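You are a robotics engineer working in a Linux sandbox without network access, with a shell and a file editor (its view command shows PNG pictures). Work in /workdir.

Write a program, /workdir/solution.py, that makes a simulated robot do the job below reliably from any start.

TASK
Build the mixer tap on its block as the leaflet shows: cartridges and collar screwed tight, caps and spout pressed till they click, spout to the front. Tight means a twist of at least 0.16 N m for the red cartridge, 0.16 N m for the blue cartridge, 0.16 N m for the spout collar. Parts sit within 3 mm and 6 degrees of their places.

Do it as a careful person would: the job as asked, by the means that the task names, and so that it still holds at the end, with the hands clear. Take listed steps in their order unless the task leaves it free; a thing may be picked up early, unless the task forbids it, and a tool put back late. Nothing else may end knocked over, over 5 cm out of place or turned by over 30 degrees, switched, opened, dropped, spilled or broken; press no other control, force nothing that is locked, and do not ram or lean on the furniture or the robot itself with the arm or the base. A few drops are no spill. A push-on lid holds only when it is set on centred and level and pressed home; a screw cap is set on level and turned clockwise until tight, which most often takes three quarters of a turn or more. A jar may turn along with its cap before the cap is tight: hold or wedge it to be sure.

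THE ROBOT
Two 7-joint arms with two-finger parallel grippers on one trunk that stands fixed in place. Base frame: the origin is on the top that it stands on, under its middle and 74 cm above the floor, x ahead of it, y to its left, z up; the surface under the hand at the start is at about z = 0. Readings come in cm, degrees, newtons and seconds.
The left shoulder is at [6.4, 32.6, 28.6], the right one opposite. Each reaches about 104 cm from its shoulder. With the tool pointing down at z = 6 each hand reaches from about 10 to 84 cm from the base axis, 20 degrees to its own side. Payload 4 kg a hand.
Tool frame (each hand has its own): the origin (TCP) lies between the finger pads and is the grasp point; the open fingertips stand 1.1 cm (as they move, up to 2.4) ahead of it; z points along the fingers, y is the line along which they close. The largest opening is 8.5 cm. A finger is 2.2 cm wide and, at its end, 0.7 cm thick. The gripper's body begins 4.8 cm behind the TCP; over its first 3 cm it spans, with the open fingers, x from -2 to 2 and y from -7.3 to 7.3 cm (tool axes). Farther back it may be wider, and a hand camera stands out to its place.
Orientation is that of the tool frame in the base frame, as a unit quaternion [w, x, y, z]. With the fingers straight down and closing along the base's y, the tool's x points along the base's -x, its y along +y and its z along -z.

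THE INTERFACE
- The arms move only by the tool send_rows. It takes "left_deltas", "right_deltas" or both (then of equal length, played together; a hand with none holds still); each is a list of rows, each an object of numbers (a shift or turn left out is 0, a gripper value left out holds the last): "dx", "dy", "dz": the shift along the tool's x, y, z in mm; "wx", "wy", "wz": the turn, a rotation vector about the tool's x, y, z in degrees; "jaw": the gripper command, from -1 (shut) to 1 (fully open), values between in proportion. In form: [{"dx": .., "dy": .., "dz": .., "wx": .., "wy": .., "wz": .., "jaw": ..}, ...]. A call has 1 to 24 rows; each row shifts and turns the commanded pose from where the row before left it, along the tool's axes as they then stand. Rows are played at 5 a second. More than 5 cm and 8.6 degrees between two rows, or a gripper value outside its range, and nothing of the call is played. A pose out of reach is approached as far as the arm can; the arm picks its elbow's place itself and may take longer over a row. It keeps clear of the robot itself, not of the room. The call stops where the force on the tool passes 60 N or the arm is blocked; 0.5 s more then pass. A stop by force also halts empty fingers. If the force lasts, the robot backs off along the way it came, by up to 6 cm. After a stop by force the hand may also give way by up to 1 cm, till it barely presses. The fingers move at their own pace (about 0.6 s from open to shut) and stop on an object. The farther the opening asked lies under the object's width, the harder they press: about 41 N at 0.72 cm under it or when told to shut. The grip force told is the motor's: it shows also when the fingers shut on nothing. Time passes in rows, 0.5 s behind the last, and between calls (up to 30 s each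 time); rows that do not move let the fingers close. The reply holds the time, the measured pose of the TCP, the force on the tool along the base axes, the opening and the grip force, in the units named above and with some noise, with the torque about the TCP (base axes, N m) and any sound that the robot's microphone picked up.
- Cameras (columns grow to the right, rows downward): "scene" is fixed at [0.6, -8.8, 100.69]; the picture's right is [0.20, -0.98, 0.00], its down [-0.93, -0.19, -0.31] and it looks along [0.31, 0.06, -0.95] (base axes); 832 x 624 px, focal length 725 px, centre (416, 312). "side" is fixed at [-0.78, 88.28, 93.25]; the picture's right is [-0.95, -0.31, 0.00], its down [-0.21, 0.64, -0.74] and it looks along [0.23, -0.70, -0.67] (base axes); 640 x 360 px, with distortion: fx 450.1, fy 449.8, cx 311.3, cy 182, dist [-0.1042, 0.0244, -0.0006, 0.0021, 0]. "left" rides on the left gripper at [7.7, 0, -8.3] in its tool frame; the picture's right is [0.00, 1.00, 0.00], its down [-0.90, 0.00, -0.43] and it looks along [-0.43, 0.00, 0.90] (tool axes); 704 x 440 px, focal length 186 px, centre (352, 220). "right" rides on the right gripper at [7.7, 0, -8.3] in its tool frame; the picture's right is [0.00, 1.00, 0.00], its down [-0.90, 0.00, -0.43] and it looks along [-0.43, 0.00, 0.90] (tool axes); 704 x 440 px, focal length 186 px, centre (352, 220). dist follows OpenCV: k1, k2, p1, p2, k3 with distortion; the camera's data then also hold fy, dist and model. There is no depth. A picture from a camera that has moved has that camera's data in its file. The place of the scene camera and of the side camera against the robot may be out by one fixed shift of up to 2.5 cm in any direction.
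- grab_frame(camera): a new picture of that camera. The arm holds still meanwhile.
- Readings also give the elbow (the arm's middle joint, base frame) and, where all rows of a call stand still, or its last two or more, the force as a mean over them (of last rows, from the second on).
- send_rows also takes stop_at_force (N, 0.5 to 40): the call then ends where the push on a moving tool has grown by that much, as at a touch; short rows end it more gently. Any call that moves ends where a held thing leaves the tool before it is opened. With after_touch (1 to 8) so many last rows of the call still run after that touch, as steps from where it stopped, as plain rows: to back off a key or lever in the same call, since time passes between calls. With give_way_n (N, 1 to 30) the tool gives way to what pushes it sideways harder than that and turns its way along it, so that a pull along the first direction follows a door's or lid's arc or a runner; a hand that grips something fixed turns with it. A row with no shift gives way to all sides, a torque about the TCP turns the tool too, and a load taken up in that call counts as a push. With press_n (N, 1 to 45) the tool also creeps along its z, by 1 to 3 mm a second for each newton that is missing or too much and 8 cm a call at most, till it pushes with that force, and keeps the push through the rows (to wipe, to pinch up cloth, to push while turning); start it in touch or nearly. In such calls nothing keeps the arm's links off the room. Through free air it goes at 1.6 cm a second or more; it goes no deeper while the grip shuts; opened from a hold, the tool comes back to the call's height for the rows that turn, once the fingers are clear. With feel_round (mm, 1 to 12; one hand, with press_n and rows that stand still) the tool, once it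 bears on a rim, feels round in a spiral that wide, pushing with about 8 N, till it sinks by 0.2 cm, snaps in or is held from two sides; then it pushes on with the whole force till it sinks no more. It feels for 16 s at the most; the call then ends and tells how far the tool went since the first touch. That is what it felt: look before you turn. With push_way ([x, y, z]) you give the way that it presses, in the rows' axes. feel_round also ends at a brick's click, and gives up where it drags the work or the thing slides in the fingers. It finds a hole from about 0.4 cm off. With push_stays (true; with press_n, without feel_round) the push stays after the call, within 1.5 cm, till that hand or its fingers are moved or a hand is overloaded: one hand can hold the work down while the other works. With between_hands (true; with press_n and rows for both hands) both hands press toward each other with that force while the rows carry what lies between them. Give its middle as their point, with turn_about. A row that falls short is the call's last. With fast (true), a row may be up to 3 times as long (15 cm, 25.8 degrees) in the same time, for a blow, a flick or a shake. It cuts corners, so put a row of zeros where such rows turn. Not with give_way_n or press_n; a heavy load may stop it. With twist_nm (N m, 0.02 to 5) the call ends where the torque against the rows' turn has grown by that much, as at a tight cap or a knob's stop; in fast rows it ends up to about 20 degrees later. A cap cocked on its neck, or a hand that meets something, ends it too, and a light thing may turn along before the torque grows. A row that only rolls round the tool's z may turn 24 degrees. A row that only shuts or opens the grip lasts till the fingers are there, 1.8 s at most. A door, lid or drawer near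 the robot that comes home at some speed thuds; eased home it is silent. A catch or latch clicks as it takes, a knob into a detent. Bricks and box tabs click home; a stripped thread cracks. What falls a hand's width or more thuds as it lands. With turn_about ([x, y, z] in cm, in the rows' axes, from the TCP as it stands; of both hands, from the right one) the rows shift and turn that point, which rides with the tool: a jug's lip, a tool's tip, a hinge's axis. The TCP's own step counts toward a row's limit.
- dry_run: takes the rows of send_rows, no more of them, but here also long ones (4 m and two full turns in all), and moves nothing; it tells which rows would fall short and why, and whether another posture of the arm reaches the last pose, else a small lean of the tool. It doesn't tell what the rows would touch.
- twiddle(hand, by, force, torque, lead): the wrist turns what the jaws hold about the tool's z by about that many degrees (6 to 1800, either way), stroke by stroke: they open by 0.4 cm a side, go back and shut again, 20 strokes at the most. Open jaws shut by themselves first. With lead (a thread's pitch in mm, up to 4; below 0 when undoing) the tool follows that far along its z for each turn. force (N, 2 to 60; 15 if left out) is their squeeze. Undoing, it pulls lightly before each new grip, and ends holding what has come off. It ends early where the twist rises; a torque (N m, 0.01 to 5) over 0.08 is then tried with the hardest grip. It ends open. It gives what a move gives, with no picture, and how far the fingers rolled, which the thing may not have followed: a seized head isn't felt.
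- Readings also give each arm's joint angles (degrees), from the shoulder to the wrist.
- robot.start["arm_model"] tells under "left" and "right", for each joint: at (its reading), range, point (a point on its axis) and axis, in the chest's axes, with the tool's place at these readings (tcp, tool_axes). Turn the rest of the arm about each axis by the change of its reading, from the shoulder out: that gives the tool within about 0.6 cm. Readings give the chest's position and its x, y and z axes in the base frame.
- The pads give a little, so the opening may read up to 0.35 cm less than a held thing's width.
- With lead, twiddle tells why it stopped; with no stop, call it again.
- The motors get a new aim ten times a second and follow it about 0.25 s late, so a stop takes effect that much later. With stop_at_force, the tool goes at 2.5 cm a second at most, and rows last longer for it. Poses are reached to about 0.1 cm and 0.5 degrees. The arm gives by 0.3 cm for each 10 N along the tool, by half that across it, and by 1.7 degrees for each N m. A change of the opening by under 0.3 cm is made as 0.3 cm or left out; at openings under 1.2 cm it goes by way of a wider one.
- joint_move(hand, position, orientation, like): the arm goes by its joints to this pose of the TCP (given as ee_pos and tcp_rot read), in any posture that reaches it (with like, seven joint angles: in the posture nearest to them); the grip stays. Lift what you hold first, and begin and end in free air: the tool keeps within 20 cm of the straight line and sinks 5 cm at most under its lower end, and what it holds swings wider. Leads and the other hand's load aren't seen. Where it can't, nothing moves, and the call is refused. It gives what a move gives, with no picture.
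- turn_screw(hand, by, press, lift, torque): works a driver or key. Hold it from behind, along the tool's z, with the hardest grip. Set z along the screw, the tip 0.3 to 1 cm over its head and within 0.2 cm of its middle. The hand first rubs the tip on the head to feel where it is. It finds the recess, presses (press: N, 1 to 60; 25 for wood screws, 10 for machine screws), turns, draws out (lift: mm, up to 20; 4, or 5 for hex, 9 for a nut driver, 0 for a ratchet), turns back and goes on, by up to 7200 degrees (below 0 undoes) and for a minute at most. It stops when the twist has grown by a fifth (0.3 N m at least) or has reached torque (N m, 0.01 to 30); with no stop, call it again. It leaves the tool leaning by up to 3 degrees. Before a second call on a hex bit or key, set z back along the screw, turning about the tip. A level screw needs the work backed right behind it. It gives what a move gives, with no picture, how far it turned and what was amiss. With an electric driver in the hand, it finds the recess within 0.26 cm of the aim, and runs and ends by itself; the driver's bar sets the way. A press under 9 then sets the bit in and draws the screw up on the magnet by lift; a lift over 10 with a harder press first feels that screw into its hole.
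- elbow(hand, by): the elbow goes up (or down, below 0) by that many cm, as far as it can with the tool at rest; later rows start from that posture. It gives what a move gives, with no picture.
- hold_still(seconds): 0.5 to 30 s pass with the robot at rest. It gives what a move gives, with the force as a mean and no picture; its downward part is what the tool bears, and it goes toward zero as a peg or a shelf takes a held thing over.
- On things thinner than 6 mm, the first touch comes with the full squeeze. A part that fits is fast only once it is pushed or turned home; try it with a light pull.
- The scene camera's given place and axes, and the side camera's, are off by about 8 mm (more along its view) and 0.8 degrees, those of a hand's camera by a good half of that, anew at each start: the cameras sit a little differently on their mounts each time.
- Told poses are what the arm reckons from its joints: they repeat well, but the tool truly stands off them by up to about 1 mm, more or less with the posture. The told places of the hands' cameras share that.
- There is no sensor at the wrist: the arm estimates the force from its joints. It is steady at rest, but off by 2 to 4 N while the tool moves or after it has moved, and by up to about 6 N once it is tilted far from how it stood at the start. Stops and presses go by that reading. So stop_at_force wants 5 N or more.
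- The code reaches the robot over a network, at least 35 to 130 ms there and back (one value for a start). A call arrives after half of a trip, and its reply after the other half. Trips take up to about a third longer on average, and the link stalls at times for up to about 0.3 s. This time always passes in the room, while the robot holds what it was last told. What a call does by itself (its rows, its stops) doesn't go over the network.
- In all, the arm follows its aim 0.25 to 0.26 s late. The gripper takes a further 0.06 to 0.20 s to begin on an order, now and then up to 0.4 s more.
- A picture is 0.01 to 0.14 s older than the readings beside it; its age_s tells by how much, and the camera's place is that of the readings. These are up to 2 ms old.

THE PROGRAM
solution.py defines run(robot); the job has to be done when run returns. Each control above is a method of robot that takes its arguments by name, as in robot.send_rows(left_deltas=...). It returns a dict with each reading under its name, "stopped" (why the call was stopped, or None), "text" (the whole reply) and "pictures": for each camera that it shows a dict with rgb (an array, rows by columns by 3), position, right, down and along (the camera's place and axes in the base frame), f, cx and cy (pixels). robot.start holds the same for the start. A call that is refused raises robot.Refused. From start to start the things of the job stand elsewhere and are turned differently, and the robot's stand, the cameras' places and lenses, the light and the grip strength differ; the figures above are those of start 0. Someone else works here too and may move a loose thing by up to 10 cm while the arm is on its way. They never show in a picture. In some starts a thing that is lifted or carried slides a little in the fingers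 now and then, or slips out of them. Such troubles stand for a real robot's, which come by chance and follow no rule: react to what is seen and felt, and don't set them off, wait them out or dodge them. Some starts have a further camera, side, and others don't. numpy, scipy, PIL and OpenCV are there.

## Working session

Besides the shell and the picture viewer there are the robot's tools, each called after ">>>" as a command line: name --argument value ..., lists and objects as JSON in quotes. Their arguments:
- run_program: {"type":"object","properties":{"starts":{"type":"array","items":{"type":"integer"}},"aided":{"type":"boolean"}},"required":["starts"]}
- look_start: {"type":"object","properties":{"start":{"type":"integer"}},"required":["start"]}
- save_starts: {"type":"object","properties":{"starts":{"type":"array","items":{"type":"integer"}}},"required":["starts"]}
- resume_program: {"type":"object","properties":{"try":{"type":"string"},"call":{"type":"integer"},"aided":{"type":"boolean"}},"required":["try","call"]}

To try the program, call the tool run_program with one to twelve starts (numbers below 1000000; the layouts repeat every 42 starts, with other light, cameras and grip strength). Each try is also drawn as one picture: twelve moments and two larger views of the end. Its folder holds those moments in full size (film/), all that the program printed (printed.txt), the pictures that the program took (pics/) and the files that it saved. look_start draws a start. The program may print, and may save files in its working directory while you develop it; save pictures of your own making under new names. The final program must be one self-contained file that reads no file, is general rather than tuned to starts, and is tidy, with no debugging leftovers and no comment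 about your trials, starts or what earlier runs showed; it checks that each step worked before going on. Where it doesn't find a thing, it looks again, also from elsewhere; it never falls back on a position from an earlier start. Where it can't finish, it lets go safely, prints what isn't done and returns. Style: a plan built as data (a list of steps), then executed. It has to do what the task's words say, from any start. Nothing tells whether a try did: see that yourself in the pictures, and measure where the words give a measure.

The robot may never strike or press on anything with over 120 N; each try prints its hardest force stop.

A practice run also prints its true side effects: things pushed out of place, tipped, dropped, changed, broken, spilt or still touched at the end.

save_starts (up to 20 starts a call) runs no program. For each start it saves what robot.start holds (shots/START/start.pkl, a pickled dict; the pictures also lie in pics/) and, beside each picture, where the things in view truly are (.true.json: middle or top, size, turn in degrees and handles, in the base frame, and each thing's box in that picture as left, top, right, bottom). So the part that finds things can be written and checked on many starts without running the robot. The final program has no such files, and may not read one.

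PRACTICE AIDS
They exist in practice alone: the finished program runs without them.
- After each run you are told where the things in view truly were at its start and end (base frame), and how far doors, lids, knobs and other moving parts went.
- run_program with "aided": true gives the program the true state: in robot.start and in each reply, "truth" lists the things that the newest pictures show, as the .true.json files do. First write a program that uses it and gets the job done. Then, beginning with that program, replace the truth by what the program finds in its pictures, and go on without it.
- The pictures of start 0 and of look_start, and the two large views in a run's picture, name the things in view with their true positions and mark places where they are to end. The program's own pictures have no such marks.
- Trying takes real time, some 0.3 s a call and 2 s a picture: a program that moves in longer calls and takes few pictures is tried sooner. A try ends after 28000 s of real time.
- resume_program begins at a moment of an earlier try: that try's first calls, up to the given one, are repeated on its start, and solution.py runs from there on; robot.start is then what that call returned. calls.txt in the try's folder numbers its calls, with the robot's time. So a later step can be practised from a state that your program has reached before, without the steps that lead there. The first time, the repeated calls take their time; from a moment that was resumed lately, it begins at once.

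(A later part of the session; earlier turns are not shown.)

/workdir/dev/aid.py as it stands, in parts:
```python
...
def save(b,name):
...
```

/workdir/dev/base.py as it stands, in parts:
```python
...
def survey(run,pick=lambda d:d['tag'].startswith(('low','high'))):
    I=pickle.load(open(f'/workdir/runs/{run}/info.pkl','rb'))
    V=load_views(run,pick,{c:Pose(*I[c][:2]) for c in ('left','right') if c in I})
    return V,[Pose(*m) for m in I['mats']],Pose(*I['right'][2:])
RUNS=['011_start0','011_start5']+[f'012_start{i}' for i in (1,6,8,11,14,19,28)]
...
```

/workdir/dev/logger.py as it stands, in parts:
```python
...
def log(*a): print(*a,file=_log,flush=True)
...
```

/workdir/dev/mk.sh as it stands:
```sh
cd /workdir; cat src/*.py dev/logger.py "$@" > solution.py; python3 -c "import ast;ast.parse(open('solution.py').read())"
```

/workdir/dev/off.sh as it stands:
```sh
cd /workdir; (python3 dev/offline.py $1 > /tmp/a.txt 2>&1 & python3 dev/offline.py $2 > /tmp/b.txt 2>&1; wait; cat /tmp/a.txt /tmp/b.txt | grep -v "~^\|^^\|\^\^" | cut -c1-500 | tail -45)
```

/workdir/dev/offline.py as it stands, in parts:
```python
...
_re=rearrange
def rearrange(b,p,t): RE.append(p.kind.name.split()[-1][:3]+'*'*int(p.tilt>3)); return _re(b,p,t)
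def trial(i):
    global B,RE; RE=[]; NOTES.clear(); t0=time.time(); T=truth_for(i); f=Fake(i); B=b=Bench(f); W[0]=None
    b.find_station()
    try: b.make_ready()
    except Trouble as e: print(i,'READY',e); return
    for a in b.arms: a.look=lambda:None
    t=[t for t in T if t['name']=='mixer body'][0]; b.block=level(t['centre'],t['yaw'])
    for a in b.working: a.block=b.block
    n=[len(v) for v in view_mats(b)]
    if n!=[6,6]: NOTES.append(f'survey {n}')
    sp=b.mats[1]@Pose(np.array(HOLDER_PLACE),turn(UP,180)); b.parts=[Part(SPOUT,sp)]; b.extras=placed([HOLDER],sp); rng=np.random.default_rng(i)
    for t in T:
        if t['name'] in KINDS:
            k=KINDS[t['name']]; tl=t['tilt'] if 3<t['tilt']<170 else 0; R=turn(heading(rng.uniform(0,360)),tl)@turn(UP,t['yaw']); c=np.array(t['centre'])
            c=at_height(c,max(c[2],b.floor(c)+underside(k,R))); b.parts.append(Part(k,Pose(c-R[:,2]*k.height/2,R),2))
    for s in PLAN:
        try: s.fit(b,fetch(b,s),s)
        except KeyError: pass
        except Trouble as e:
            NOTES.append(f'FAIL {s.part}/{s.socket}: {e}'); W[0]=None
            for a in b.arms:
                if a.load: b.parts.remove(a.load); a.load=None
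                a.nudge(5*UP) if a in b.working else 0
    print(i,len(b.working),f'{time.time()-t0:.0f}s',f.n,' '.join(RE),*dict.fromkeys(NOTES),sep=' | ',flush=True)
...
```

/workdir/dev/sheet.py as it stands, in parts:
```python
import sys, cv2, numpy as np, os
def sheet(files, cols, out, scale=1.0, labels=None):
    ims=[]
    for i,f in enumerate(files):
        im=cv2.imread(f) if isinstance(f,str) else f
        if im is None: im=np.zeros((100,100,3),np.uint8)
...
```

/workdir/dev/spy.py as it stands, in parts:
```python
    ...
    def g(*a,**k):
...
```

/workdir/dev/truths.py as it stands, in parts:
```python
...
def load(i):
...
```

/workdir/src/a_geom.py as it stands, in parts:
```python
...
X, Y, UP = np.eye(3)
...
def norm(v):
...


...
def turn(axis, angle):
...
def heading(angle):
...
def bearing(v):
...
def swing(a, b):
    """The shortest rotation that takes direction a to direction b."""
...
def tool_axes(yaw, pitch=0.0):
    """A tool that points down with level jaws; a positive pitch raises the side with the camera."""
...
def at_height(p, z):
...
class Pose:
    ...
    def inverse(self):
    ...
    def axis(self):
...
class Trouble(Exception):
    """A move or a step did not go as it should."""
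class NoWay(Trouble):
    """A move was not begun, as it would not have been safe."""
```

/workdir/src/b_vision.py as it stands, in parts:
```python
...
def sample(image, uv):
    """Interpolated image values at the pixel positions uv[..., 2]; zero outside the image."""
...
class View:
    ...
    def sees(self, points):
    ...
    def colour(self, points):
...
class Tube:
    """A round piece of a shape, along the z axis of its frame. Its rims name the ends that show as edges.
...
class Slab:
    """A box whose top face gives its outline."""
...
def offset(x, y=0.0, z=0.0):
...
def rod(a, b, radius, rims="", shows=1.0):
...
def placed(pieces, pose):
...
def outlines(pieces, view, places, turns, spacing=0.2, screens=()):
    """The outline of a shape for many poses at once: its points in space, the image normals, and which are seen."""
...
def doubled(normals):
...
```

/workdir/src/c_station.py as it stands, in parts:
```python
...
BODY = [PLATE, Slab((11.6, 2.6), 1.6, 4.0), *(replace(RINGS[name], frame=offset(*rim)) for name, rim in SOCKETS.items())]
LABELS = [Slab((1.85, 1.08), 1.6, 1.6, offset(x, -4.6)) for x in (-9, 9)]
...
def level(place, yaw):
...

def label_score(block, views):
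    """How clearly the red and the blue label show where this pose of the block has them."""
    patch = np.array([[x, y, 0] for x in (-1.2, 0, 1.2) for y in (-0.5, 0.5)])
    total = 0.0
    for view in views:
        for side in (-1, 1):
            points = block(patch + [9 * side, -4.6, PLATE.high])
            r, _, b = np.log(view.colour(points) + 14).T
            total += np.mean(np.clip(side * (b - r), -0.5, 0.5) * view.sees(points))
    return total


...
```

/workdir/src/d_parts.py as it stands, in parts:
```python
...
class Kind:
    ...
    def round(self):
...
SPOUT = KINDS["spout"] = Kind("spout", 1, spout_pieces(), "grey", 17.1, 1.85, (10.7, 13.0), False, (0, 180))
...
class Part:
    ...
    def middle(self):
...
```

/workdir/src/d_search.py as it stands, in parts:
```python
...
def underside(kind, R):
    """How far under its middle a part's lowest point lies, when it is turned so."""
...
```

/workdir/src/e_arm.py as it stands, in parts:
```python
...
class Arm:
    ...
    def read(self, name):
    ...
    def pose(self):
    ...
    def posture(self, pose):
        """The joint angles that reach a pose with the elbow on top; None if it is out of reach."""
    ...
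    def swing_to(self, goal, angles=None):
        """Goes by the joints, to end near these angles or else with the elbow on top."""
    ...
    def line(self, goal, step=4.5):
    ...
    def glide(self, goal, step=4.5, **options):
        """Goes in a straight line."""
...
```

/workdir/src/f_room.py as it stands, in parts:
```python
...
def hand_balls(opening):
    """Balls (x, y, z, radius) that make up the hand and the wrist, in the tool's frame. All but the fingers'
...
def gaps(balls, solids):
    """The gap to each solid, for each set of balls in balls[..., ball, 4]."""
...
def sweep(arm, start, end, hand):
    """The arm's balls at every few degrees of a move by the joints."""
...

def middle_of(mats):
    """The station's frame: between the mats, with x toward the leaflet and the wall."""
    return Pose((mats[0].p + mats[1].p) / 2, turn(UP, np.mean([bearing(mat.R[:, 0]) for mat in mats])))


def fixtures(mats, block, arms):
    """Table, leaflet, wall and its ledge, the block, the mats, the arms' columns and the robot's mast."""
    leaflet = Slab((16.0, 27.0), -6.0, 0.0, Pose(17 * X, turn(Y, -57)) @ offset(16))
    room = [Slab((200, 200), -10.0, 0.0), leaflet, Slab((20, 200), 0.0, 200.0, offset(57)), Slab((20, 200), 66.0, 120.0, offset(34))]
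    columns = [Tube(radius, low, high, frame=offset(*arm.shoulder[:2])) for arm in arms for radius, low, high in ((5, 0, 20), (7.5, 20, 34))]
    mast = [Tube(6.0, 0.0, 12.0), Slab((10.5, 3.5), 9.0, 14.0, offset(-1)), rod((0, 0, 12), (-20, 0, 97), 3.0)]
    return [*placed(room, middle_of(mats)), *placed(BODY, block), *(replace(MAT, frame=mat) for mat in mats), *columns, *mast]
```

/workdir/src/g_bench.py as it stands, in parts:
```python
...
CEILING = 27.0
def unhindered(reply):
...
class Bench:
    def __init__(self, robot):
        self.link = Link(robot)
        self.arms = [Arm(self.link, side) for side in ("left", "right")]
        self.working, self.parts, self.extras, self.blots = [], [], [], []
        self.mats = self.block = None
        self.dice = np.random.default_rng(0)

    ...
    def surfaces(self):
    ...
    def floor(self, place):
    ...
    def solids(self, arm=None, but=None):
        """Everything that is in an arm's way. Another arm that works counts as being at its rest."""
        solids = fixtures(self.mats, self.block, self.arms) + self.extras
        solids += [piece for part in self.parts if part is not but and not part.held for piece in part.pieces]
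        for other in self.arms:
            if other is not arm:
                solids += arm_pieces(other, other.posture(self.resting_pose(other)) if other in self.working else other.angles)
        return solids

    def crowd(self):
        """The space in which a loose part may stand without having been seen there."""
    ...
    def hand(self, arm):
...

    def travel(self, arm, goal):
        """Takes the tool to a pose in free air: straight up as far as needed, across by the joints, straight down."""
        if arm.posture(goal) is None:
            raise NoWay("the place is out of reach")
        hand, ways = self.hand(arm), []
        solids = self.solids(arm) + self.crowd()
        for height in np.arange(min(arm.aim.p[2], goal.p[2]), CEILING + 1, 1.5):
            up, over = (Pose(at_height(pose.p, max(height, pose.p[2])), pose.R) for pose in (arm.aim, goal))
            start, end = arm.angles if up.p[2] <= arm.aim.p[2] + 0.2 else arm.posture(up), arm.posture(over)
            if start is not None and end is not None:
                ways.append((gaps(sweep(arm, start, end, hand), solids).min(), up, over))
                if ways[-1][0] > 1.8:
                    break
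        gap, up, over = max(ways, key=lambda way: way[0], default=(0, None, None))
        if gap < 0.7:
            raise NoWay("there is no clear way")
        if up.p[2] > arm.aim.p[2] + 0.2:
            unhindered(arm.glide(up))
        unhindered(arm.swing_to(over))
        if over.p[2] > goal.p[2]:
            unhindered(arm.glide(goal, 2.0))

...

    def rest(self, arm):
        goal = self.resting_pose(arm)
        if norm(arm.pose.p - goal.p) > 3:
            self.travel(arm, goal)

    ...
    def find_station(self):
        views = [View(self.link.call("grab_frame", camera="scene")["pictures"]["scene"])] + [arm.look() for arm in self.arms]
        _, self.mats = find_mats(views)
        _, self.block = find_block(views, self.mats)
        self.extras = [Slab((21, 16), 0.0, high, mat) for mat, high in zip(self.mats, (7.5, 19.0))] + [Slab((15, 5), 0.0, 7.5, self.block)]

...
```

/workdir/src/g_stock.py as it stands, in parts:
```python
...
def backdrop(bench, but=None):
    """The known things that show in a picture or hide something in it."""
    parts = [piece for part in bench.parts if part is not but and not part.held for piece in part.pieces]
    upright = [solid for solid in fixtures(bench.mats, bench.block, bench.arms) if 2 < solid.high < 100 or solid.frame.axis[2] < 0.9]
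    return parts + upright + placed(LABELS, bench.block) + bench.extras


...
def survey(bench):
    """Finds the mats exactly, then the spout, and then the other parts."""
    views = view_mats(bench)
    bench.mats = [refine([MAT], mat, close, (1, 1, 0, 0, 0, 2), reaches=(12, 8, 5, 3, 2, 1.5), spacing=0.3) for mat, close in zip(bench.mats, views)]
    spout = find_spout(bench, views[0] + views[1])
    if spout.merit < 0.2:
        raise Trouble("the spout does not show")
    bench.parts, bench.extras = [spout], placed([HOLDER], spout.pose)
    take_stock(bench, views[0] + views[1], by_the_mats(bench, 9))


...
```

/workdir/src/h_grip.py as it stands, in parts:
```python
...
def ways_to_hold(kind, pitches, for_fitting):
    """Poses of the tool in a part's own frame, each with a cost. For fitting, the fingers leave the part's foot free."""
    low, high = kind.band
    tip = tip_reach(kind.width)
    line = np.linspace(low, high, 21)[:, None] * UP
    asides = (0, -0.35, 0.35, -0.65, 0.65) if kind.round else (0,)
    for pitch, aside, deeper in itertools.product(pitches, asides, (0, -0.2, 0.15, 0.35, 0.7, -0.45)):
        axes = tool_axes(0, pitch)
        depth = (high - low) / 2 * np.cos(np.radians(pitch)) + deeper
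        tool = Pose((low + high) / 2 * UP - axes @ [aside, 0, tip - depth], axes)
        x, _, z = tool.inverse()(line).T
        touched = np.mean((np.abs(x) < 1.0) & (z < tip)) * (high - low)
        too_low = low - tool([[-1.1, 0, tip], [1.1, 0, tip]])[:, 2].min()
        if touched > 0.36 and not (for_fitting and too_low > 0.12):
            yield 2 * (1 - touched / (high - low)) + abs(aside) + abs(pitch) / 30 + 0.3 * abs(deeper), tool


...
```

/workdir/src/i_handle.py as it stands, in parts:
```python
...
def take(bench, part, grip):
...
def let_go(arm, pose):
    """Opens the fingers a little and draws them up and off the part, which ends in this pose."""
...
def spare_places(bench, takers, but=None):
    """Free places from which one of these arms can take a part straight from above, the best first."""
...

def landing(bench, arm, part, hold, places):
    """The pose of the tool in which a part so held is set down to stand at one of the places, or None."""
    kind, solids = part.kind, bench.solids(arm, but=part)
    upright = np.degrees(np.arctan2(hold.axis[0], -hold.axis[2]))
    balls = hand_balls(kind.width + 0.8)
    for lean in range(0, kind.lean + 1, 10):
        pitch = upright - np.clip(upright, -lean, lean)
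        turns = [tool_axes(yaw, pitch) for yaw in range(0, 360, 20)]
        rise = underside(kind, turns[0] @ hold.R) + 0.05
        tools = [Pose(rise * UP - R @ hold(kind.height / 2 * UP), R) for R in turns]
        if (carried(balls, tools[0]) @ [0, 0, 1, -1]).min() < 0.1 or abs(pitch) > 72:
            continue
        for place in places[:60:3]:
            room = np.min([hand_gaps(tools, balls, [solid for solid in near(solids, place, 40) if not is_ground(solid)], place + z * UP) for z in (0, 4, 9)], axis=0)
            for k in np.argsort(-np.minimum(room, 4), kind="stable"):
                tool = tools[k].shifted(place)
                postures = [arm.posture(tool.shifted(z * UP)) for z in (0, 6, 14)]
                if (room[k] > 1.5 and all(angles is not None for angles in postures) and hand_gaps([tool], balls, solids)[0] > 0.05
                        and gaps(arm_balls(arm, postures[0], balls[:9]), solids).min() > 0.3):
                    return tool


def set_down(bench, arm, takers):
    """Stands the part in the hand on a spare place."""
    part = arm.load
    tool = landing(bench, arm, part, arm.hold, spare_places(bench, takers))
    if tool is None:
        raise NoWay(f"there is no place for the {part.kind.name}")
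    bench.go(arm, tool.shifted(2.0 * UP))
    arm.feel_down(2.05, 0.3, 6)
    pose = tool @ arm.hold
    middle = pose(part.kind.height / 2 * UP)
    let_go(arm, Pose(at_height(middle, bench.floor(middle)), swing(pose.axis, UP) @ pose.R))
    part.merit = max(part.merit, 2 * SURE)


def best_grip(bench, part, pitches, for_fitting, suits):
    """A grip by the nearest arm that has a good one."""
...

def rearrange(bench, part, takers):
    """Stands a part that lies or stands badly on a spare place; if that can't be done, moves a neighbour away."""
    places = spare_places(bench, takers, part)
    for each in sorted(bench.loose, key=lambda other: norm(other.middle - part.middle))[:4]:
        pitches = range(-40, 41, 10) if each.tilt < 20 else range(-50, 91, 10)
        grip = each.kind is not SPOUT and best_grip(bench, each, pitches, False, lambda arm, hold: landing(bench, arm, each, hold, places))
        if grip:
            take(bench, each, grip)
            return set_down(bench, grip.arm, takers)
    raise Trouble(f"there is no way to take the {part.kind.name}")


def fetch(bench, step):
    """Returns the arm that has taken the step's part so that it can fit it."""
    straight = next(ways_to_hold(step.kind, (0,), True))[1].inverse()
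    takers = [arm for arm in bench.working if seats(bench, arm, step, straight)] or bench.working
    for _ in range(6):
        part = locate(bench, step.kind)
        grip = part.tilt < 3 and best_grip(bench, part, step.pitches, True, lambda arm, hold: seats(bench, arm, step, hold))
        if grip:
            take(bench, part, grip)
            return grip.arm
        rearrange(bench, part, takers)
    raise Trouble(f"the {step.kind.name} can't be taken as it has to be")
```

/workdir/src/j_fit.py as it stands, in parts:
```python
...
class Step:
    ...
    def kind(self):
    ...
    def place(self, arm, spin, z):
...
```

```bash
cd /workdir; python3 - <<'E'
def sub(f,a,b):
    s=open(f).read(); assert a in s,(f,a); open(f,'w').write(s.replace(a,b,1))
sub('dev/offline.py','''def rearrange(b,p,t):''','''_sd=set_down
def set_down(b,a,t):
    p=a.load; o=p.middle; h=a.hold; _sd(b,a,t)
    if os.environ.get('V'): print('  moved',p.kind.name,a.side,o,'->',p.middle,'pitch',round(np.degrees(np.arctan2(h.axis[0],-h.axis[2]))))
def rearrange(b,p,t):''')
E
V=1 timeout 550 sh dev/off.sh "1 2" "5 6 8"
```

```text
  moved cross handle right [ 48.1 -28.3   1.2] -> [12.25 11.5   0.9 ] pitch 0
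  moved blue cartridge right [ 32.7 -34.3   4. ] -> [42.25  5.5   2.95] pitch 0
  moved chrome shroud right [ 31.7 -41.5   3.8] -> [ 42.25 -34.5    3.8 ] pitch 0
  moved chrome shroud right [ 42.25 -34.5    3.8 ] -> [ 42.25 -34.5    3.8 ] pitch 0
  moved chrome shroud right [ 42.25 -34.5    3.8 ] -> [ 42.25 -34.5    3.8 ] pitch 0
  moved chrome shroud right [ 42.25 -34.5    3.8 ] -> [ 42.25 -34.5    3.8 ] pitch 0
  moved blue index cap right [ 25.7 -45.6   1.7] -> [12.25 11.5   0.65] pitch -10
  moved spout seal right [29.7  10.1   1.15] -> [12.25 11.5   0.5 ] pitch 0
  moved spout bush left [40.1  32.5   1.21] -> [28.25  7.5   0.8 ] pitch 50
1 | 2 | 64s | 546 | sea sea sea sea sea sea cap sea* bus* | FAIL valve seal/blue: the valve seal can't be taken as it has to be
  moved blue cartridge right [ 27.5 -38.3   4. ] -> [11.53 11.47  2.95] pitch -10
  moved blue index cap right [ 18.5 -48.1   1.7] -> [36.77 -0.32  0.65] pitch -20
2 | 2 | 24s | 434 | car han cap | FAIL cross handle/blue: there is no clear way
  moved red cartridge right [35.9  22.3   2.51] -> [43.93 -8.09  2.95] pitch 50
  moved chrome shroud left [ 26.2 -46.3   2.1] -> [43.93 -8.09  2.8 ] pitch 60
  moved blue index cap right [ 22.8 -37.8   1.7] -> [45.33 11.87  0.65] pitch -20
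  moved spout seal left [35.3  15.5   1.06] -> [45.33 11.87  0.5 ] pitch 0
5 | 2 | 49s | 472 | car* shr* shr* cap sea* | FAIL chrome shroud/red: there is no clear way | chrome shroud: 2 views
  moved inlet filter left [43.7  40.8   0.93] -> [ 9.46 12.96  0.6 ] pitch -30
  moved valve seal left [ 16.1  -17.1    1.94] -> [41.24  8.73  0.5 ] pitch 60
  moved cross handle left [ 15.  -26.    1.9] -> [ 9.46 12.96  0.9 ] pitch -20
  moved chrome shroud right [ 33.1 -29.5   3.8] -> [41.24  8.73  2.8 ] pitch -20
  moved blue index cap left [ 15.9 -35.    1.7] -> [21.43 12.12  0.65] pitch -20
  moved blue index cap left [21.43 12.12  0.65] -> [21.43 12.12  0.65] pitch 0
  moved blue index cap left [21.43 12.12  0.65] -> [21.43 12.12  0.65] pitch 0
  moved blue index cap left [21.43 12.12  0.65] -> [21.43 12.12  0.65] pitch 0
  moved red index cap left [26.5 37.1  1.7] -> [31.4  11.43  0.65] pitch -10
6 | 2 | 70s | 557 | fil* sea* car* car* car* car* car* car* cap | FAIL blue cartridge/blue: the blue cartridge can't be taken as it has to be
  moved cross handle left [39.3 15.8  1.9] -> [19.11  4.68  0.9 ] pitch 0
  moved red cartridge left [31.3 15.9  4. ] -> [31.24 19.13  3.95] pitch 0
  moved red cartridge left [31.24 19.13  3.95] -> [31.24 19.13  3.95] pitch 0
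  moved red cartridge left [31.24 19.13  3.95] -> [31.24 19.13  3.95] pitch 0
  moved red cartridge left [31.24 19.13  3.95] -> [31.24 19.13  3.95] pitch 0
  moved red cartridge left [31.24 19.13  3.95] -> [31.24 19.13  3.95] pitch 0
  moved red cartridge left [31.24 19.13  3.95] -> [31.24 19.13  3.95] pitch 0
  moved red cartridge left [31.24 19.13  3.95] -> [31.24 19.13  3.95] pitch 0
  moved red cartridge left [31.24 19.13  3.95] -> [31.24 19.13  3.95] pitch 0
  moved red cartridge left [31.24 19.13  3.95] -> [31.24 19.13  3.95] pitch 0
  moved red cartridge left [31.24 19.13  3.95] -> [31.24 19.13  3.95] pitch 0
  moved red cartridge left [31.24 19.13  3.95] -> [31.24 19.13  3.95] pitch 0
  moved chrome shroud left [17.5  30.5   2.05] -> [35.76 22.53  3.8 ] pitch 50
  moved chrome shroud right [ 20.8 -39.3   3.8] -> [10.04 12.01  2.8 ] pitch -40
  moved cross handle left [ 14.2 -25.3   1.7] -> [12.02 11.73  0.9 ] pitch 10
  moved blue index cap left [ 14.4 -38.7   1.7] -> [12.02 11.73  0.65] pitch -30
8 | 2 | 103s | 633 | sea sea sea sea sea sea sea sea sea sea sea sea shr* shr han* cap | FAIL valve seal/red: the valve seal can't be taken as it has to be | FAIL valve seal/blue: the valve seal can't be taken as it has to be | cross handle: 1 views | FAIL red index cap/red: there is no clear way | blue index cap: 1 views
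```

```bash
cd /workdir; cat > dev/lf.py <<'E'
exec(open('/workdir/dev/base.py').read())
ims=[]
for run in RUNS[:6]:
    V,mats,block=survey(run,lambda d:d['cam']!='scene' and d['tag']!='start'); S=middle_of(mats)
    P=S(np.stack(np.broadcast_arrays(np.arange(36,8,-.2)[:,None],np.arange(34,-34,-.2),0.),-1))
    C=np.array([np.where(v.sees(P)[...,None]&(norm(P-v.eye)<60)[...,None],v.colour(P),np.nan) for v in V])
    im=np.nan_to_num(np.nanmedian(C,0))[...,::-1].astype(np.uint8).copy()
    for y in (-27,-20,0,20,27): cv2.line(im,(int((34-y)*5),90),(int((34-y)*5),100),(0,0,255))
    cv2.line(im,(0,95),(10,95),(0,0,255)); ims.append(im)
sheet(ims,3,'dev/out/a.jpg',1,RUNS[:6])
E
python3 dev/lf.py 2>&1 | tail -3
```

```text
(no output)
```

View /workdir/dev/out/a.jpg

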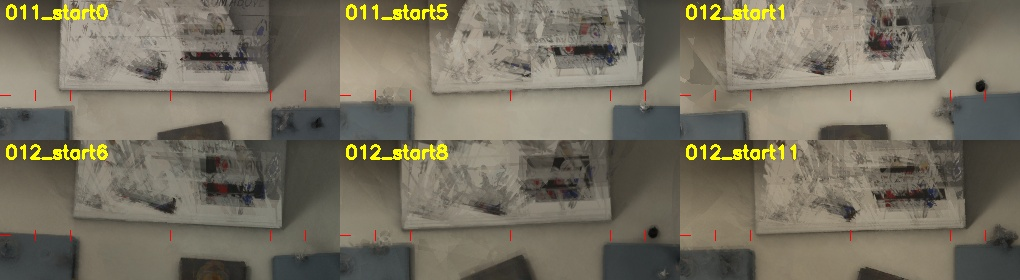

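```bash
cd /workdir; python3 - <<'E'
def sub(f,a,b):
    s=open(f).read(); assert a in s,(f,a); open(f,'w').write(s.replace(a,b,1))
s=open('src/f_room.py').read()
i=s.index('def middle_of'); j=s.index('def fixtures')
open('src/f_room.py','w').write(s[:i]+'''def fixtures(station, arms):
    """The table, the wall and its ledge, the arms' columns and the robot's mast."""
    room = [Slab((200, 200), -10.0, 0.0), Slab((20, 200), 0.0, 200.0, offset(57)), Slab((20, 200), 66.0, 120.0, offset(34))]
    columns = [Tube(radius, low, high, frame=offset(*arm.shoulder[:2])) for arm in arms for radius, low, high in ((5, 0, 20), (7.5, 20, 34))]
    mast = [Tube(6.0, 0.0, 12.0), Slab((10.5, 3.5), 9.0, 14.0, offset(-1)), rod((0, 0, 12), (-20, 0, 97), 3.0)]
    return placed(room, station) + columns + mast
''')
sub('src/c_station.py','def label_score',s[i:j]+'''def leaflet(foot, half=21.0, length=32.0, depth=6.0):
    """The leaflet's board, which leans back from its foot."""
    return Slab((length / 2, half), -depth, 0.0, foot @ Pose(np.zeros(3), turn(Y, -57)) @ offset(length / 2))


def find_leaflet(views, station):
    """The pose of the leaflet's foot and how clearly it shows; None where it does not."""
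    board, foot, best = [leaflet(offset(0), length=9.0, depth=0.0)], station @ offset(19), 0.0
    for xs, ys, yaws in ((np.arange(-4, 4, 0.25), [0], np.arange(-6, 6, 0.5)), ([-0.2, 0, 0.2], np.arange(-8, 8, 0.2), [-0.3, 0, 0.3])):
        options = [foot @ level((x, y), yaw) for x, y, yaw in itertools.product(xs, ys, yaws)]
        scores = np.zeros(len(options))
        for view in views:
            _, uv, normals, weight = outlines(board, view, np.array([pose.p for pose in options]), np.array([pose.R for pose in options]), 0.3)
            upper = np.arange(uv.shape[1]) >= 0
            scores += (np.sqrt(np.maximum((sample(view.edges, uv)[..., 2:] * doubled(normals)).sum(-1), 0)) * weight * sample(view.free, uv)).sum(-1)
        foot = options[scores.argmax()]
    return foot


def label_score''')
E
cat > dev/lf.py <<'E'
exec(open('/workdir/dev/base.py').read())
def find_leaflet(views, station):
    """The pose of the leaflet's foot, by the steps in brightness at the board's lower edge and sides."""
    rim = np.array([[0, y, 0] for y in np.arange(-19, 20, 2)] + [[x, y, 0] for x in np.arange(1, 11) for y in (-21, 21)], float)
    inward = np.where(rim[:, :1] > 0, -np.sign(rim) * Y, X)
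    inner, outer = ((rim + side * 0.4 * inward) @ turn(Y, -57).T + 0.3 * UP for side in (1, -1))
    foot = station @ offset(19)
    for xs, ys, yaws in ((np.arange(-4, 4, 0.3), [0], np.arange(-6, 6, 0.6)), ([-0.3, 0, 0.3], np.arange(-8, 8, 0.25), [-0.4, 0, 0.4])):
        options = [foot @ level((x, y), yaw) for x, y, yaw in itertools.product(xs, ys, yaws)]
        a, b = (np.array([pose(points) for pose in options]) for points in (inner, outer))
        steps = sum(np.clip(np.log((view.colour(a).sum(-1) + 40) / (view.colour(b).sum(-1) + 40)), -0.3, 0.3) * (view.sees(a) & view.sees(b)) for view in views)
        foot = options[steps.sum(-1).argmax()]
    return foot
for run in RUNS:
    V,mats,block=survey(run,lambda d:d['tag'].startswith('low')); S=middle_of(mats); t=time.time()
    f=S.inverse()@find_leaflet(V,S); print(run,f.p[:2],round(bearing(f.R[:,0]),1),round(time.time()-t,1),end=' | ')
E
python3 dev/lf.py 2>&1 | tail -3
```

```text
011_start0 [17.71  1.25] -1.0 0.1 | 011_start5 [17.92 -5.25] 2.4 0.1 | 012_start1 [18.75  3.48] 2.8 0.1 | 012_start6 [19.11 -1.5 ] -3.6 0.1 | 012_start8 [18.87  0.75] 2.8 0.1 | 012_start11 [17.44 -2.01] 1.2 0.1 | 012_start14 [17.04  5.5 ] 0.6 0.1 | 012_start19 [15.6 -0.5] -0.4 0.1 | 012_start28 [16.79 -0.5 ] -1.0 0.1 | 
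```

```bash
cd /workdir; python3 - <<'E'
def sub(f,a,b):
    s=open(f).read(); assert a in s,(f,a); open(f,'w').write(s.replace(a,b,1))
s=open('src/c_station.py').read(); t=open('dev/lf.py').read()
s=s[:s.index('def leaflet(')]+'''def leaflet(foot, half):
    """The leaflet's board, which leans back from its foot."""
    return Slab((16.0, half), -6.0, 0.0, foot @ Pose(-0.3 * X, turn(Y, -57)) @ offset(16))


'''+t[t.index('def find_leaflet'):t.index('for run in')]+'\n\n'+s[s.index('def label_score'):]
open('src/c_station.py','w').write(s)
sub('src/g_bench.py','self.mats = self.block = None','self.mats = self.block = self.leaflet = None')
sub('src/g_bench.py','''        solids = fixtures(self.mats, self.block, self.arms) + self.extras
        solids += [piece for part in self.parts if part is not but and not part.held for piece in part.pieces]
''','''        solids = fixtures(middle_of(self.mats), self.arms) + self.surfaces[:2] + placed(BODY, self.block) + [self.leaflet] + self.extras
        solids += [piece for part in self.parts if part is not but and not part.held for piece in part.pieces]
''')
sub('src/g_bench.py','''        for other in self.arms:
            if other is not arm:
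                solids += arm_pieces''','''        for other in self.arms:
            if arm and other is not arm:
                solids += arm_pieces''')
sub('src/g_bench.py','''        self.extras = [Slab((21''','''        self.leaflet = leaflet(middle_of(self.mats) @ offset(16), 27)
        self.extras = [Slab((21''')
sub('src/g_stock.py','''    parts = [piece for part in bench.parts if part is not but and not part.held for piece in part.pieces]
    upright = [solid for solid in fixtures(bench.mats, bench.block, bench.arms) if 2 < solid.high < 100 or solid.frame.axis[2] < 0.9]
    return parts + upright + placed(LABELS, bench.block) + bench.extras''','''    return [solid for solid in bench.solids(but=but) if isinstance(solid, Tube)] + placed([BODY[1], *LABELS], bench.block) + [bench.leaflet]''')
sub('src/g_stock.py','''    spout = find_spout''','''    bench.leaflet = leaflet(find_leaflet(views[0] + views[1], middle_of(bench.mats)), 21.6)
    spout = find_spout''')
sub('dev/offline.py',"    sp=b.mats[1]@","    b.leaflet=leaflet(middle_of(b.mats)@offset(18),22)\n    sp=b.mats[1]@")
sub('dev/offline.py',"def rearrange(b,p,t):","""_tr=Bench.travel
def _travel(s,a,g):
    try: _tr(s,a,g)
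    except NoWay:
        if os.environ.get('V') and a.posture(g) is not None:
            S=s.solids(a)+s.crowd(); h=s.hand(a); o=[]
            for z in (12,19,26):
                q=[a.posture(Pose(at_height(P.p,max(z,P.p[2])),P.R)) for P in (a.aim,g)]
                if q[0] is None or q[1] is None: o.append([x is None for x in q]); continue
                G=gaps(sweep(a,*q,h),S); k,j=np.unravel_index(G.argmin(),G.shape); o.append((round(float(G.min()),1),int(k),S[k].frame.p.round(0).tolist(),f'{j}/{G.shape[1]}'))
            print('  noway',a.side,a.aim.p.round(0),g.p.round(0),o)
        raise
Bench.travel=_travel
def rearrange(b,p,t):""")
sub('dev/offline.py',"NOTES.append(f'FAIL {s.part}/{s.socket}: {e}')","NOTES.append(f'FAIL {s.part}/{s.socket}: {str(e)[-22:]} {[p.middle.round(0) for p in b.parts if p.kind is s.kind and not p.fitted]}')")
E
V=1 timeout 550 sh dev/off.sh "1 2 5" "6 8" | grep -v moved
```

```text
1 | 2 | 26s | 481 | han* cap sea* bus*
  noway left [24. 59. 24.] [ 35. -44.   7.] [(-3.6, 17, [58.0, -17.0, 13.0], '15/22'), (-3.3, 17, [58.0, -17.0, 13.0], '14/22'), (-2.2, 1, [89.0, -19.0, 0.0], '13/22')]
2 | 2 | 23s | 434 | car han cap | FAIL cross handle/blue: there is no clear way [array([ 36., -45.,   2.])]
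5 | 2 | 33s | 508 | car* shr* shr* cap sea*
6 | 2 | 61s | 557 | fil* sea* car* car* car* car* car* car* cap | FAIL blue cartridge/blue:  taken as it has to be [array([ 24., -24.,   3.])]
  noway right [ 24. -59.  24.] [25. 28.  7.] [(0.5, 1, [88.0, -16.0, 0.0], '11/23'), (0.4, 1, [88.0, -16.0, 0.0], '11/23'), (-1.7, 2, [65.0, -12.0, 0.0], '8/23')]
8 | 2 | 89s | 633 | sea sea sea sea sea sea sea sea sea sea sea sea shr* shr han* cap | FAIL valve seal/red:  taken as it has to be [array([36., 10.,  0.]), array([ 45., -38.,   0.])] | FAIL valve seal/blue:  taken as it has to be [array([36., 10.,  0.]), array([ 45., -38.,   0.])] | cross handle: 1 views | FAIL red index cap/red: there is no clear way [array([25., 28.,  2.])] | blue index cap: 1 views
```

```bash
cd /workdir; python3 - <<'E'
def sub(f,a,b):
    s=open(f).read(); assert a in s,(f,a); open(f,'w').write(s.replace(a,b,1))
s=open('src/g_bench.py').read()
i=s.index('    def travel'); j=s.index('    def rest(')
s=s[:i]+'''    def crossing(self, arm, start, angles, goal):
        """The lowest poses above a start and a goal between which a move by the joints is clear, or None."""
        hand, solids, ways = self.hand(arm), self.solids(arm) + self.crowd(), []
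        for height in np.arange(min(start.p[2], goal.p[2]), CEILING + 1, 1.5):
            up, over = (Pose(at_height(pose.p, max(height, pose.p[2])), pose.R) for pose in (start, goal))
            first, last = angles if up.p[2] <= start.p[2] + 0.2 else arm.posture(up), arm.posture(over)
            if first is not None and last is not None:
                ways.append((gaps(sweep(arm, first, last, hand), solids).min(), up, over))
                if ways[-1][0] > 1.8:
                    break
        gap, up, over = max(ways, key=lambda way: way[0], default=(0, None, None))
        return (up, over, goal) if gap > 0.7 else None

    def route(self, arm, goal):
        """One crossing to the goal, or else two, with the arm drawn in between them."""
        direct = self.crossing(arm, arm.aim, arm.angles, goal)
        if direct:
            return [direct]
        here, there = (bearing(pose.p - arm.shoulder) for pose in (arm.aim, goal))
        for via in (self.resting_pose(arm, away) for away in (there, here, (here + there) / 2)):
            legs = [self.crossing(arm, arm.aim, arm.angles, via), self.crossing(arm, via, arm.posture(via), goal)]
            if all(legs):
                return legs
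        raise NoWay("there is no clear way")

    def travel(self, arm, goal):
        """Takes the tool to a pose in free air: straight up as far as needed, across by the joints, straight down."""
        if arm.posture(goal) is None:
            raise NoWay("the place is out of reach")
        for up, over, end in self.route(arm, goal):
            if up.p[2] > arm.aim.p[2] + 0.2:
                unhindered(arm.glide(up))
            unhindered(arm.swing_to(over))
            if over.p[2] > end.p[2]:
                unhindered(arm.glide(end, 2.0))

    def resting_pose(self, arm, away=None):
        away = np.sign(arm.shoulder[1]) * 55 if away is None else away
        return Pose(at_height(arm.shoulder + 32 * heading(away), 24), tool_axes(away + 180))

'''+s[j:]
open('src/g_bench.py','w').write(s)
sub('dev/offline.py',"            c=at_height(c,max(","""            for m in b.surfaces[:2]:
                L=m.frame.inverse()(c); d=np.abs(L[:2])-m.half; j=d.argmax()
                if c[2]-underside(k,R)<.3 and d[j]<k.radius: c=c+m.frame.R[:,j]*np.sign(L[j])*(k.radius-d[j])
            c=at_height(c,max(""")
E
V=1 timeout 550 sh dev/off.sh "2 8" "6" | grep -v moved; grep -h -o '"name": "blue cartridge"[^}]*' shots/6/pics/000_scene.true.json | head -1 | cut -c1-200; python3 -c "
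import pickle;print([m[0] for m in pickle.load(open('runs/012_start6/info.pkl','rb'))['mats']])"
```

```text
2 | 2 | 24s | 474 | car han cap
8 | 2 | 33s | 489 | shr* shr han* cap | cross handle: 1 views | blue index cap: 1 views
6 | 2 | 62s | 555 | fil* sea* car* car* car* car* car* car* cap | FAIL blue cartridge/blue:  taken as it has to be [array([ 24., -24.,   3.])]
"name": "blue cartridge", "centre": [23.7, -23.9, 2.5], "size": [3.1, 3.1, 5.9], "yaw": -39.0, "tilt": 90, "foot_top_z": [1.0, 4.1], "box": [518, 142, 538, 178]
[array([36.5, 31. ,  0. ]), array([ 29., -27.,   0.])]
```

```bash
cd /workdir; sh dev/mk.sh dev/spy.py; python3 -c "
from PIL import Image
im=Image.open('shots/6/pics/000_scene.png').crop((380,230,780,560)).resize((600,495)); im.save('dev/out/a.png')"
```

```text
(no output)
```

View /workdir/dev/out/a.png

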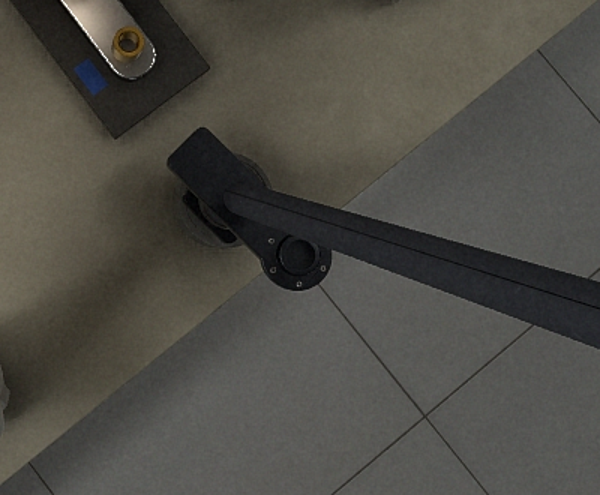

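```bash
cd /workdir; python3 - <<'E'
def sub(f,a,b):
    s=open(f).read(); assert a in s,(f,a); open(f,'w').write(s.replace(a,b,1))
f='src/i_handle.py'
sub(f,'''def landing(bench, arm, part, hold, places):
    """The pose of the tool in which a part so held is set down to stand at one of the places, or None."""
    kind, solids = part.kind, bench.solids(arm, but=part)
    upright = np.degrees(np.arctan2(hold.axis[0], -hold.axis[2]))
    balls = hand_balls(kind.width + 0.8)
    for lean in range(0, kind.lean + 1, 10):
        pitch = upright - np.clip(upright, -lean, lean)
''','''def landing(bench, arm, part, hold, places, standing):
    """The pose of the tool in which a part so held is set down to stand or to lie at one of the places, or None."""
    kind, solids = part.kind, bench.solids(arm, but=part)
    upright = np.degrees(np.arctan2(hold.axis[0], -hold.axis[2]))
    balls = hand_balls(kind.width + 0.8)
    for lean in range(0, kind.lean + 1, 10) if standing else (90,):
        pitch = upright - (np.clip(upright, -lean, lean) if standing else np.copysign(lean, upright))
''')
sub(f,'''    """Stands the part in the hand on a spare place."""
    part = arm.load
    tool = landing(bench, arm, part, arm.hold, spare_places(bench, takers))
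''','''    """Stands the part in the hand on a spare place, or else lays it there."""
    part, places = arm.load, spare_places(bench, takers)
    tool = landing(bench, arm, part, arm.hold, places, True) or landing(bench, arm, part, arm.hold, places, False)
''')
sub(f,'''    let_go(arm, Pose(at_height(middle, bench.floor(middle)), swing(pose.axis, UP) @ pose.R))
''','''    let_go(arm, Pose(at_height(middle, bench.floor(middle)), swing(pose.axis, UP) @ pose.R) if pose.axis[2] > 0.5 else pose)
''')
s=open(f).read(); i=s.index('def rearrange'); j=s.index('def fetch')
open(f,'w').write(s[:i]+'''def rearrange(bench, part, takers):
    """Moves a part that lies or stands badly to a spare place, upright if it can; else moves a neighbour away."""
    places = spare_places(bench, takers, part)
    for each in sorted(bench.loose, key=lambda other: norm(other.middle - part.middle))[:4]:
        pitches = [pitch for pitch in range(-170, 181, 10) if min(abs(each.tilt - 90), 45) + 45 > abs(abs(pitch) - each.tilt) < 46]
        for standing in (True, False)[:0 if each.kind is SPOUT else 1 if each.tilt < 60 else 2]:
            grip = best_grip(bench, each, pitches, False, lambda arm, hold: landing(bench, arm, each, hold, places, standing))
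            if grip:
                take(bench, each, grip)
                return set_down(bench, grip.arm, takers)
    raise Trouble(f"there is no way to take the {part.kind.name}")


'''+s[j:])
sub(f,"if min(abs(each.tilt - 90), 45) + 45 > abs(abs(pitch) - each.tilt) < 46]","if abs(abs(pitch) - each.tilt) < 46]")
sub('src/h_grip.py',"/ 2 * np.cos(np.radians(pitch))","/ 2 * abs(np.cos(np.radians(pitch)))")
E
sh dev/mk.sh dev/spy.py;  timeout 550 sh dev/off.sh "6" "14"
```

```text
6 | 2 | 49s | 557 | fil* sea* car* car* shr han cap cap | cross handle: 1 views | blue index cap: 1 views
14 | 2 | 34s | 496 | fil* sea* car* shr bus*
```

>>> run_program --starts '[0,13]' --aided true

```text
start 0: the program ran to its end; ended at 4840 s after 1356 calls; force stops 0; side effects: none; picture: runs/022_start0/film.png
truly, at the start (base frame, cm): mixer body middle [27.3, -12.0, 3.6], turned -176.0 degrees; inlet filter middle [20.8, 23.4, 0.6], turned 156.0 degrees; valve seal middle [49.2, 21.9, 1.5], turned 45.0 degrees; chrome shroud middle [40.6, 28.2, 3.8], turned 54.0 degrees; cross handle middle [40.6, 17.4, 1.9], turned 2.0 degrees; inlet filter middle [24.2, -40.5, 1.6], turned 151.0 degrees; valve seal middle [41.7, -35.5, 1.5], turned 10.0 degrees; chrome shroud middle [25.8, -34.9, 3.8], turned 56.0 degrees; cross handle middle [42.7, -29.1, 1.9], turned 47.0 degrees; spout seal middle [25.5, 24.8, 1.5], turned -18.0 degrees; spout bush middle [33.8, 34.6, 0.8], turned 177.0 degrees; red cartridge middle [32.3, 18.4, 4.0], turned 84.0 degrees; red index cap middle [27.8, 31.5, 1.7], turned -113.0 degrees; blue cartridge middle [27.6, -29.4, 4.0], turned 84.0 degrees; blue index cap middle [19.1, -41.2, 1.7], turned -15.0 degrees; spout collar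 middle [47.8, 26.9, 2.0], turned 84.0 degrees
truly, at the end (base frame, cm): mixer body middle [27.3, -12.0, 3.6], turned -176.0 degrees; inlet filter middle [18.3, -12.7, 4.6], turned 90.0 degrees; valve seal middle [18.4, -12.7, 5.7], turned -13.0 degrees; chrome shroud middle [40.6, 28.2, 3.8], turned 54.0 degrees; cross handle middle [40.6, 17.4, 1.9], turned 2.0 degrees; inlet filter middle [36.3, -11.4, 4.6], turned 162.0 degrees; valve seal middle [36.2, -11.4, 5.7], turned 61.0 degrees; chrome shroud middle [25.8, -34.9, 3.8], turned 56.0 degrees; cross handle middle [42.7, -29.1, 1.9], turned 47.0 degrees; spout seal middle [25.5, 24.8, 1.5], turned -18.0 degrees; spout bush middle [33.8, 34.6, 0.8], turned 177.0 degrees; red cartridge middle [36.3, -11.4, 9.3], turned 140.0 degrees; red index cap middle [27.8, 31.5, 1.7], turned -113.0 degrees; blue cartridge middle [18.3, -12.7, 9.3], turned 152.0 degrees; blue index cap middle [19.1, -41.2, 1.7], turned -15.0 degrees; spout collar middle [47.8, 26.9, 2.0], turned 84.0 degrees
chrome shroud, red socket: no chrome shroud is to be seen
chrome shroud, red socket: no chrome shroud is to be seen
chrome shroud, red socket: the chrome shroud is not where it was seen
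chrome shroud, red socket: the chrome shroud is not where it was seen
chrome shroud, red socket: there is no way to take the chrome shroud
chrome shroud, red socket: there is no way to take the chrome shroud
chrome shroud, red socket: there is no way to take the chrome shroud
chrome shroud, red socket: there is no way to take the chrome shroud
Stopped: there is no way to take the chrome shroud. Not done: chrome shroud (red socket); chrome shroud (blue socket); cross handle (red socket); cross handle (blue socket); red index cap (red socket); blue index cap (blue socket); spout seal (spout socket); spout bush (spout socket); spout collar (spout socket); spout (spout socket)

start 13: the program ran to its end; ended at 1649 s after 561 calls; force stops 0; side effects: none; picture: runs/022_start13/film.png
truly, at the start (base frame, cm): mixer body middle [25.5, -5.9, 3.6], turned 146.0 degrees; inlet filter middle [17.6, 16.6, 1.6], turned -32.0 degrees; valve seal middle [26.0, 23.9, 1.5], turned -86.0 degrees; chrome shroud middle [34.5, 21.7, 3.8], turned 175.0 degrees; cross handle middle [42.0, 22.8, 1.9], turned 27.0 degrees; inlet filter middle [23.1, -38.5, 1.6], turned -101.0 degrees; valve seal middle [42.9, -22.8, 0.5], turned -141.0 degrees; chrome shroud middle [32.4, -38.2, 3.8], turned -70.0 degrees; cross handle middle [46.1, -37.7, 1.9], turned -6.0 degrees; spout seal middle [34.2, 34.0, 1.5], turned 41.0 degrees; spout bush middle [41.9, 16.2, 1.8], turned -68.0 degrees; red cartridge middle [27.7, 19.5, 4.0], turned 92.0 degrees; red index cap middle [20.3, 27.8, 1.7], turned 133.0 degrees; blue cartridge middle [31.5, -32.1, 4.0], turned 91.0 degrees; blue index cap middle [24.2, -43.3, 1.7], turned 91.0 degrees; spout collar middle [41.9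, 30.0, 2.0], turned 92.0 degrees
truly, at the end (base frame, cm): mixer body middle [25.4, -5.9, 3.6], turned 145.0 degrees; inlet filter middle [18.1, -0.8, 4.6], turned -52.0 degrees; chrome shroud middle [34.5, 21.7, 3.8], turned 175.0 degrees; cross handle middle [42.0, 22.8, 1.9], turned 27.0 degrees; inlet filter middle [32.9, -11.0, 4.6], turned -58.0 degrees; valve seal middle [18.0, -0.8, 5.7], turned -76.0 degrees; chrome shroud middle [32.4, -38.2, 3.8], turned -70.0 degrees; cross handle middle [46.1, -37.7, 1.9], turned -6.0 degrees; spout seal middle [34.2, 34.0, 1.5], turned 41.0 degrees; spout bush middle [41.9, 16.2, 1.8], turned -68.0 degrees; red cartridge middle [32.9, -11.0, 9.3], turned 140.0 degrees; red index cap middle [20.3, 27.8, 1.7], turned 133.0 degrees; blue cartridge middle [18.0, -0.8, 9.3], turned -121.0 degrees; blue index cap middle [24.2, -43.3, 1.7], turned 91.0 degrees; spout collar middle [41.9, 30.0, 2.0], turned 92.0 degrees; swan-neck spout middle [41.3, -43.5, 9.6], turned -89.0 degrees
chrome shroud, red socket: the chrome shroud is not where it was seen
chrome shroud, red socket: the chrome shroud is not where it was seen
chrome shroud, red socket: the spout bush is not where it was seen
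chrome shroud, red socket: the spout bush is not where it was seen
chrome shroud, red socket: the spout bush is not where it was seen
chrome shroud, red socket: the spout bush is not where it was seen
chrome shroud, red socket: the spout bush is not where it was seen
chrome shroud, red socket: the spout bush is not where it was seen
Stopped: the spout bush is not where it was seen. Not done: chrome shroud (red socket); chrome shroud (blue socket); cross handle (red socket); cross handle (blue socket); red index cap (red socket); blue index cap (blue socket); spout seal (spout socket); spout bush (spout socket); spout collar (spout socket); spout (spout socket)
```

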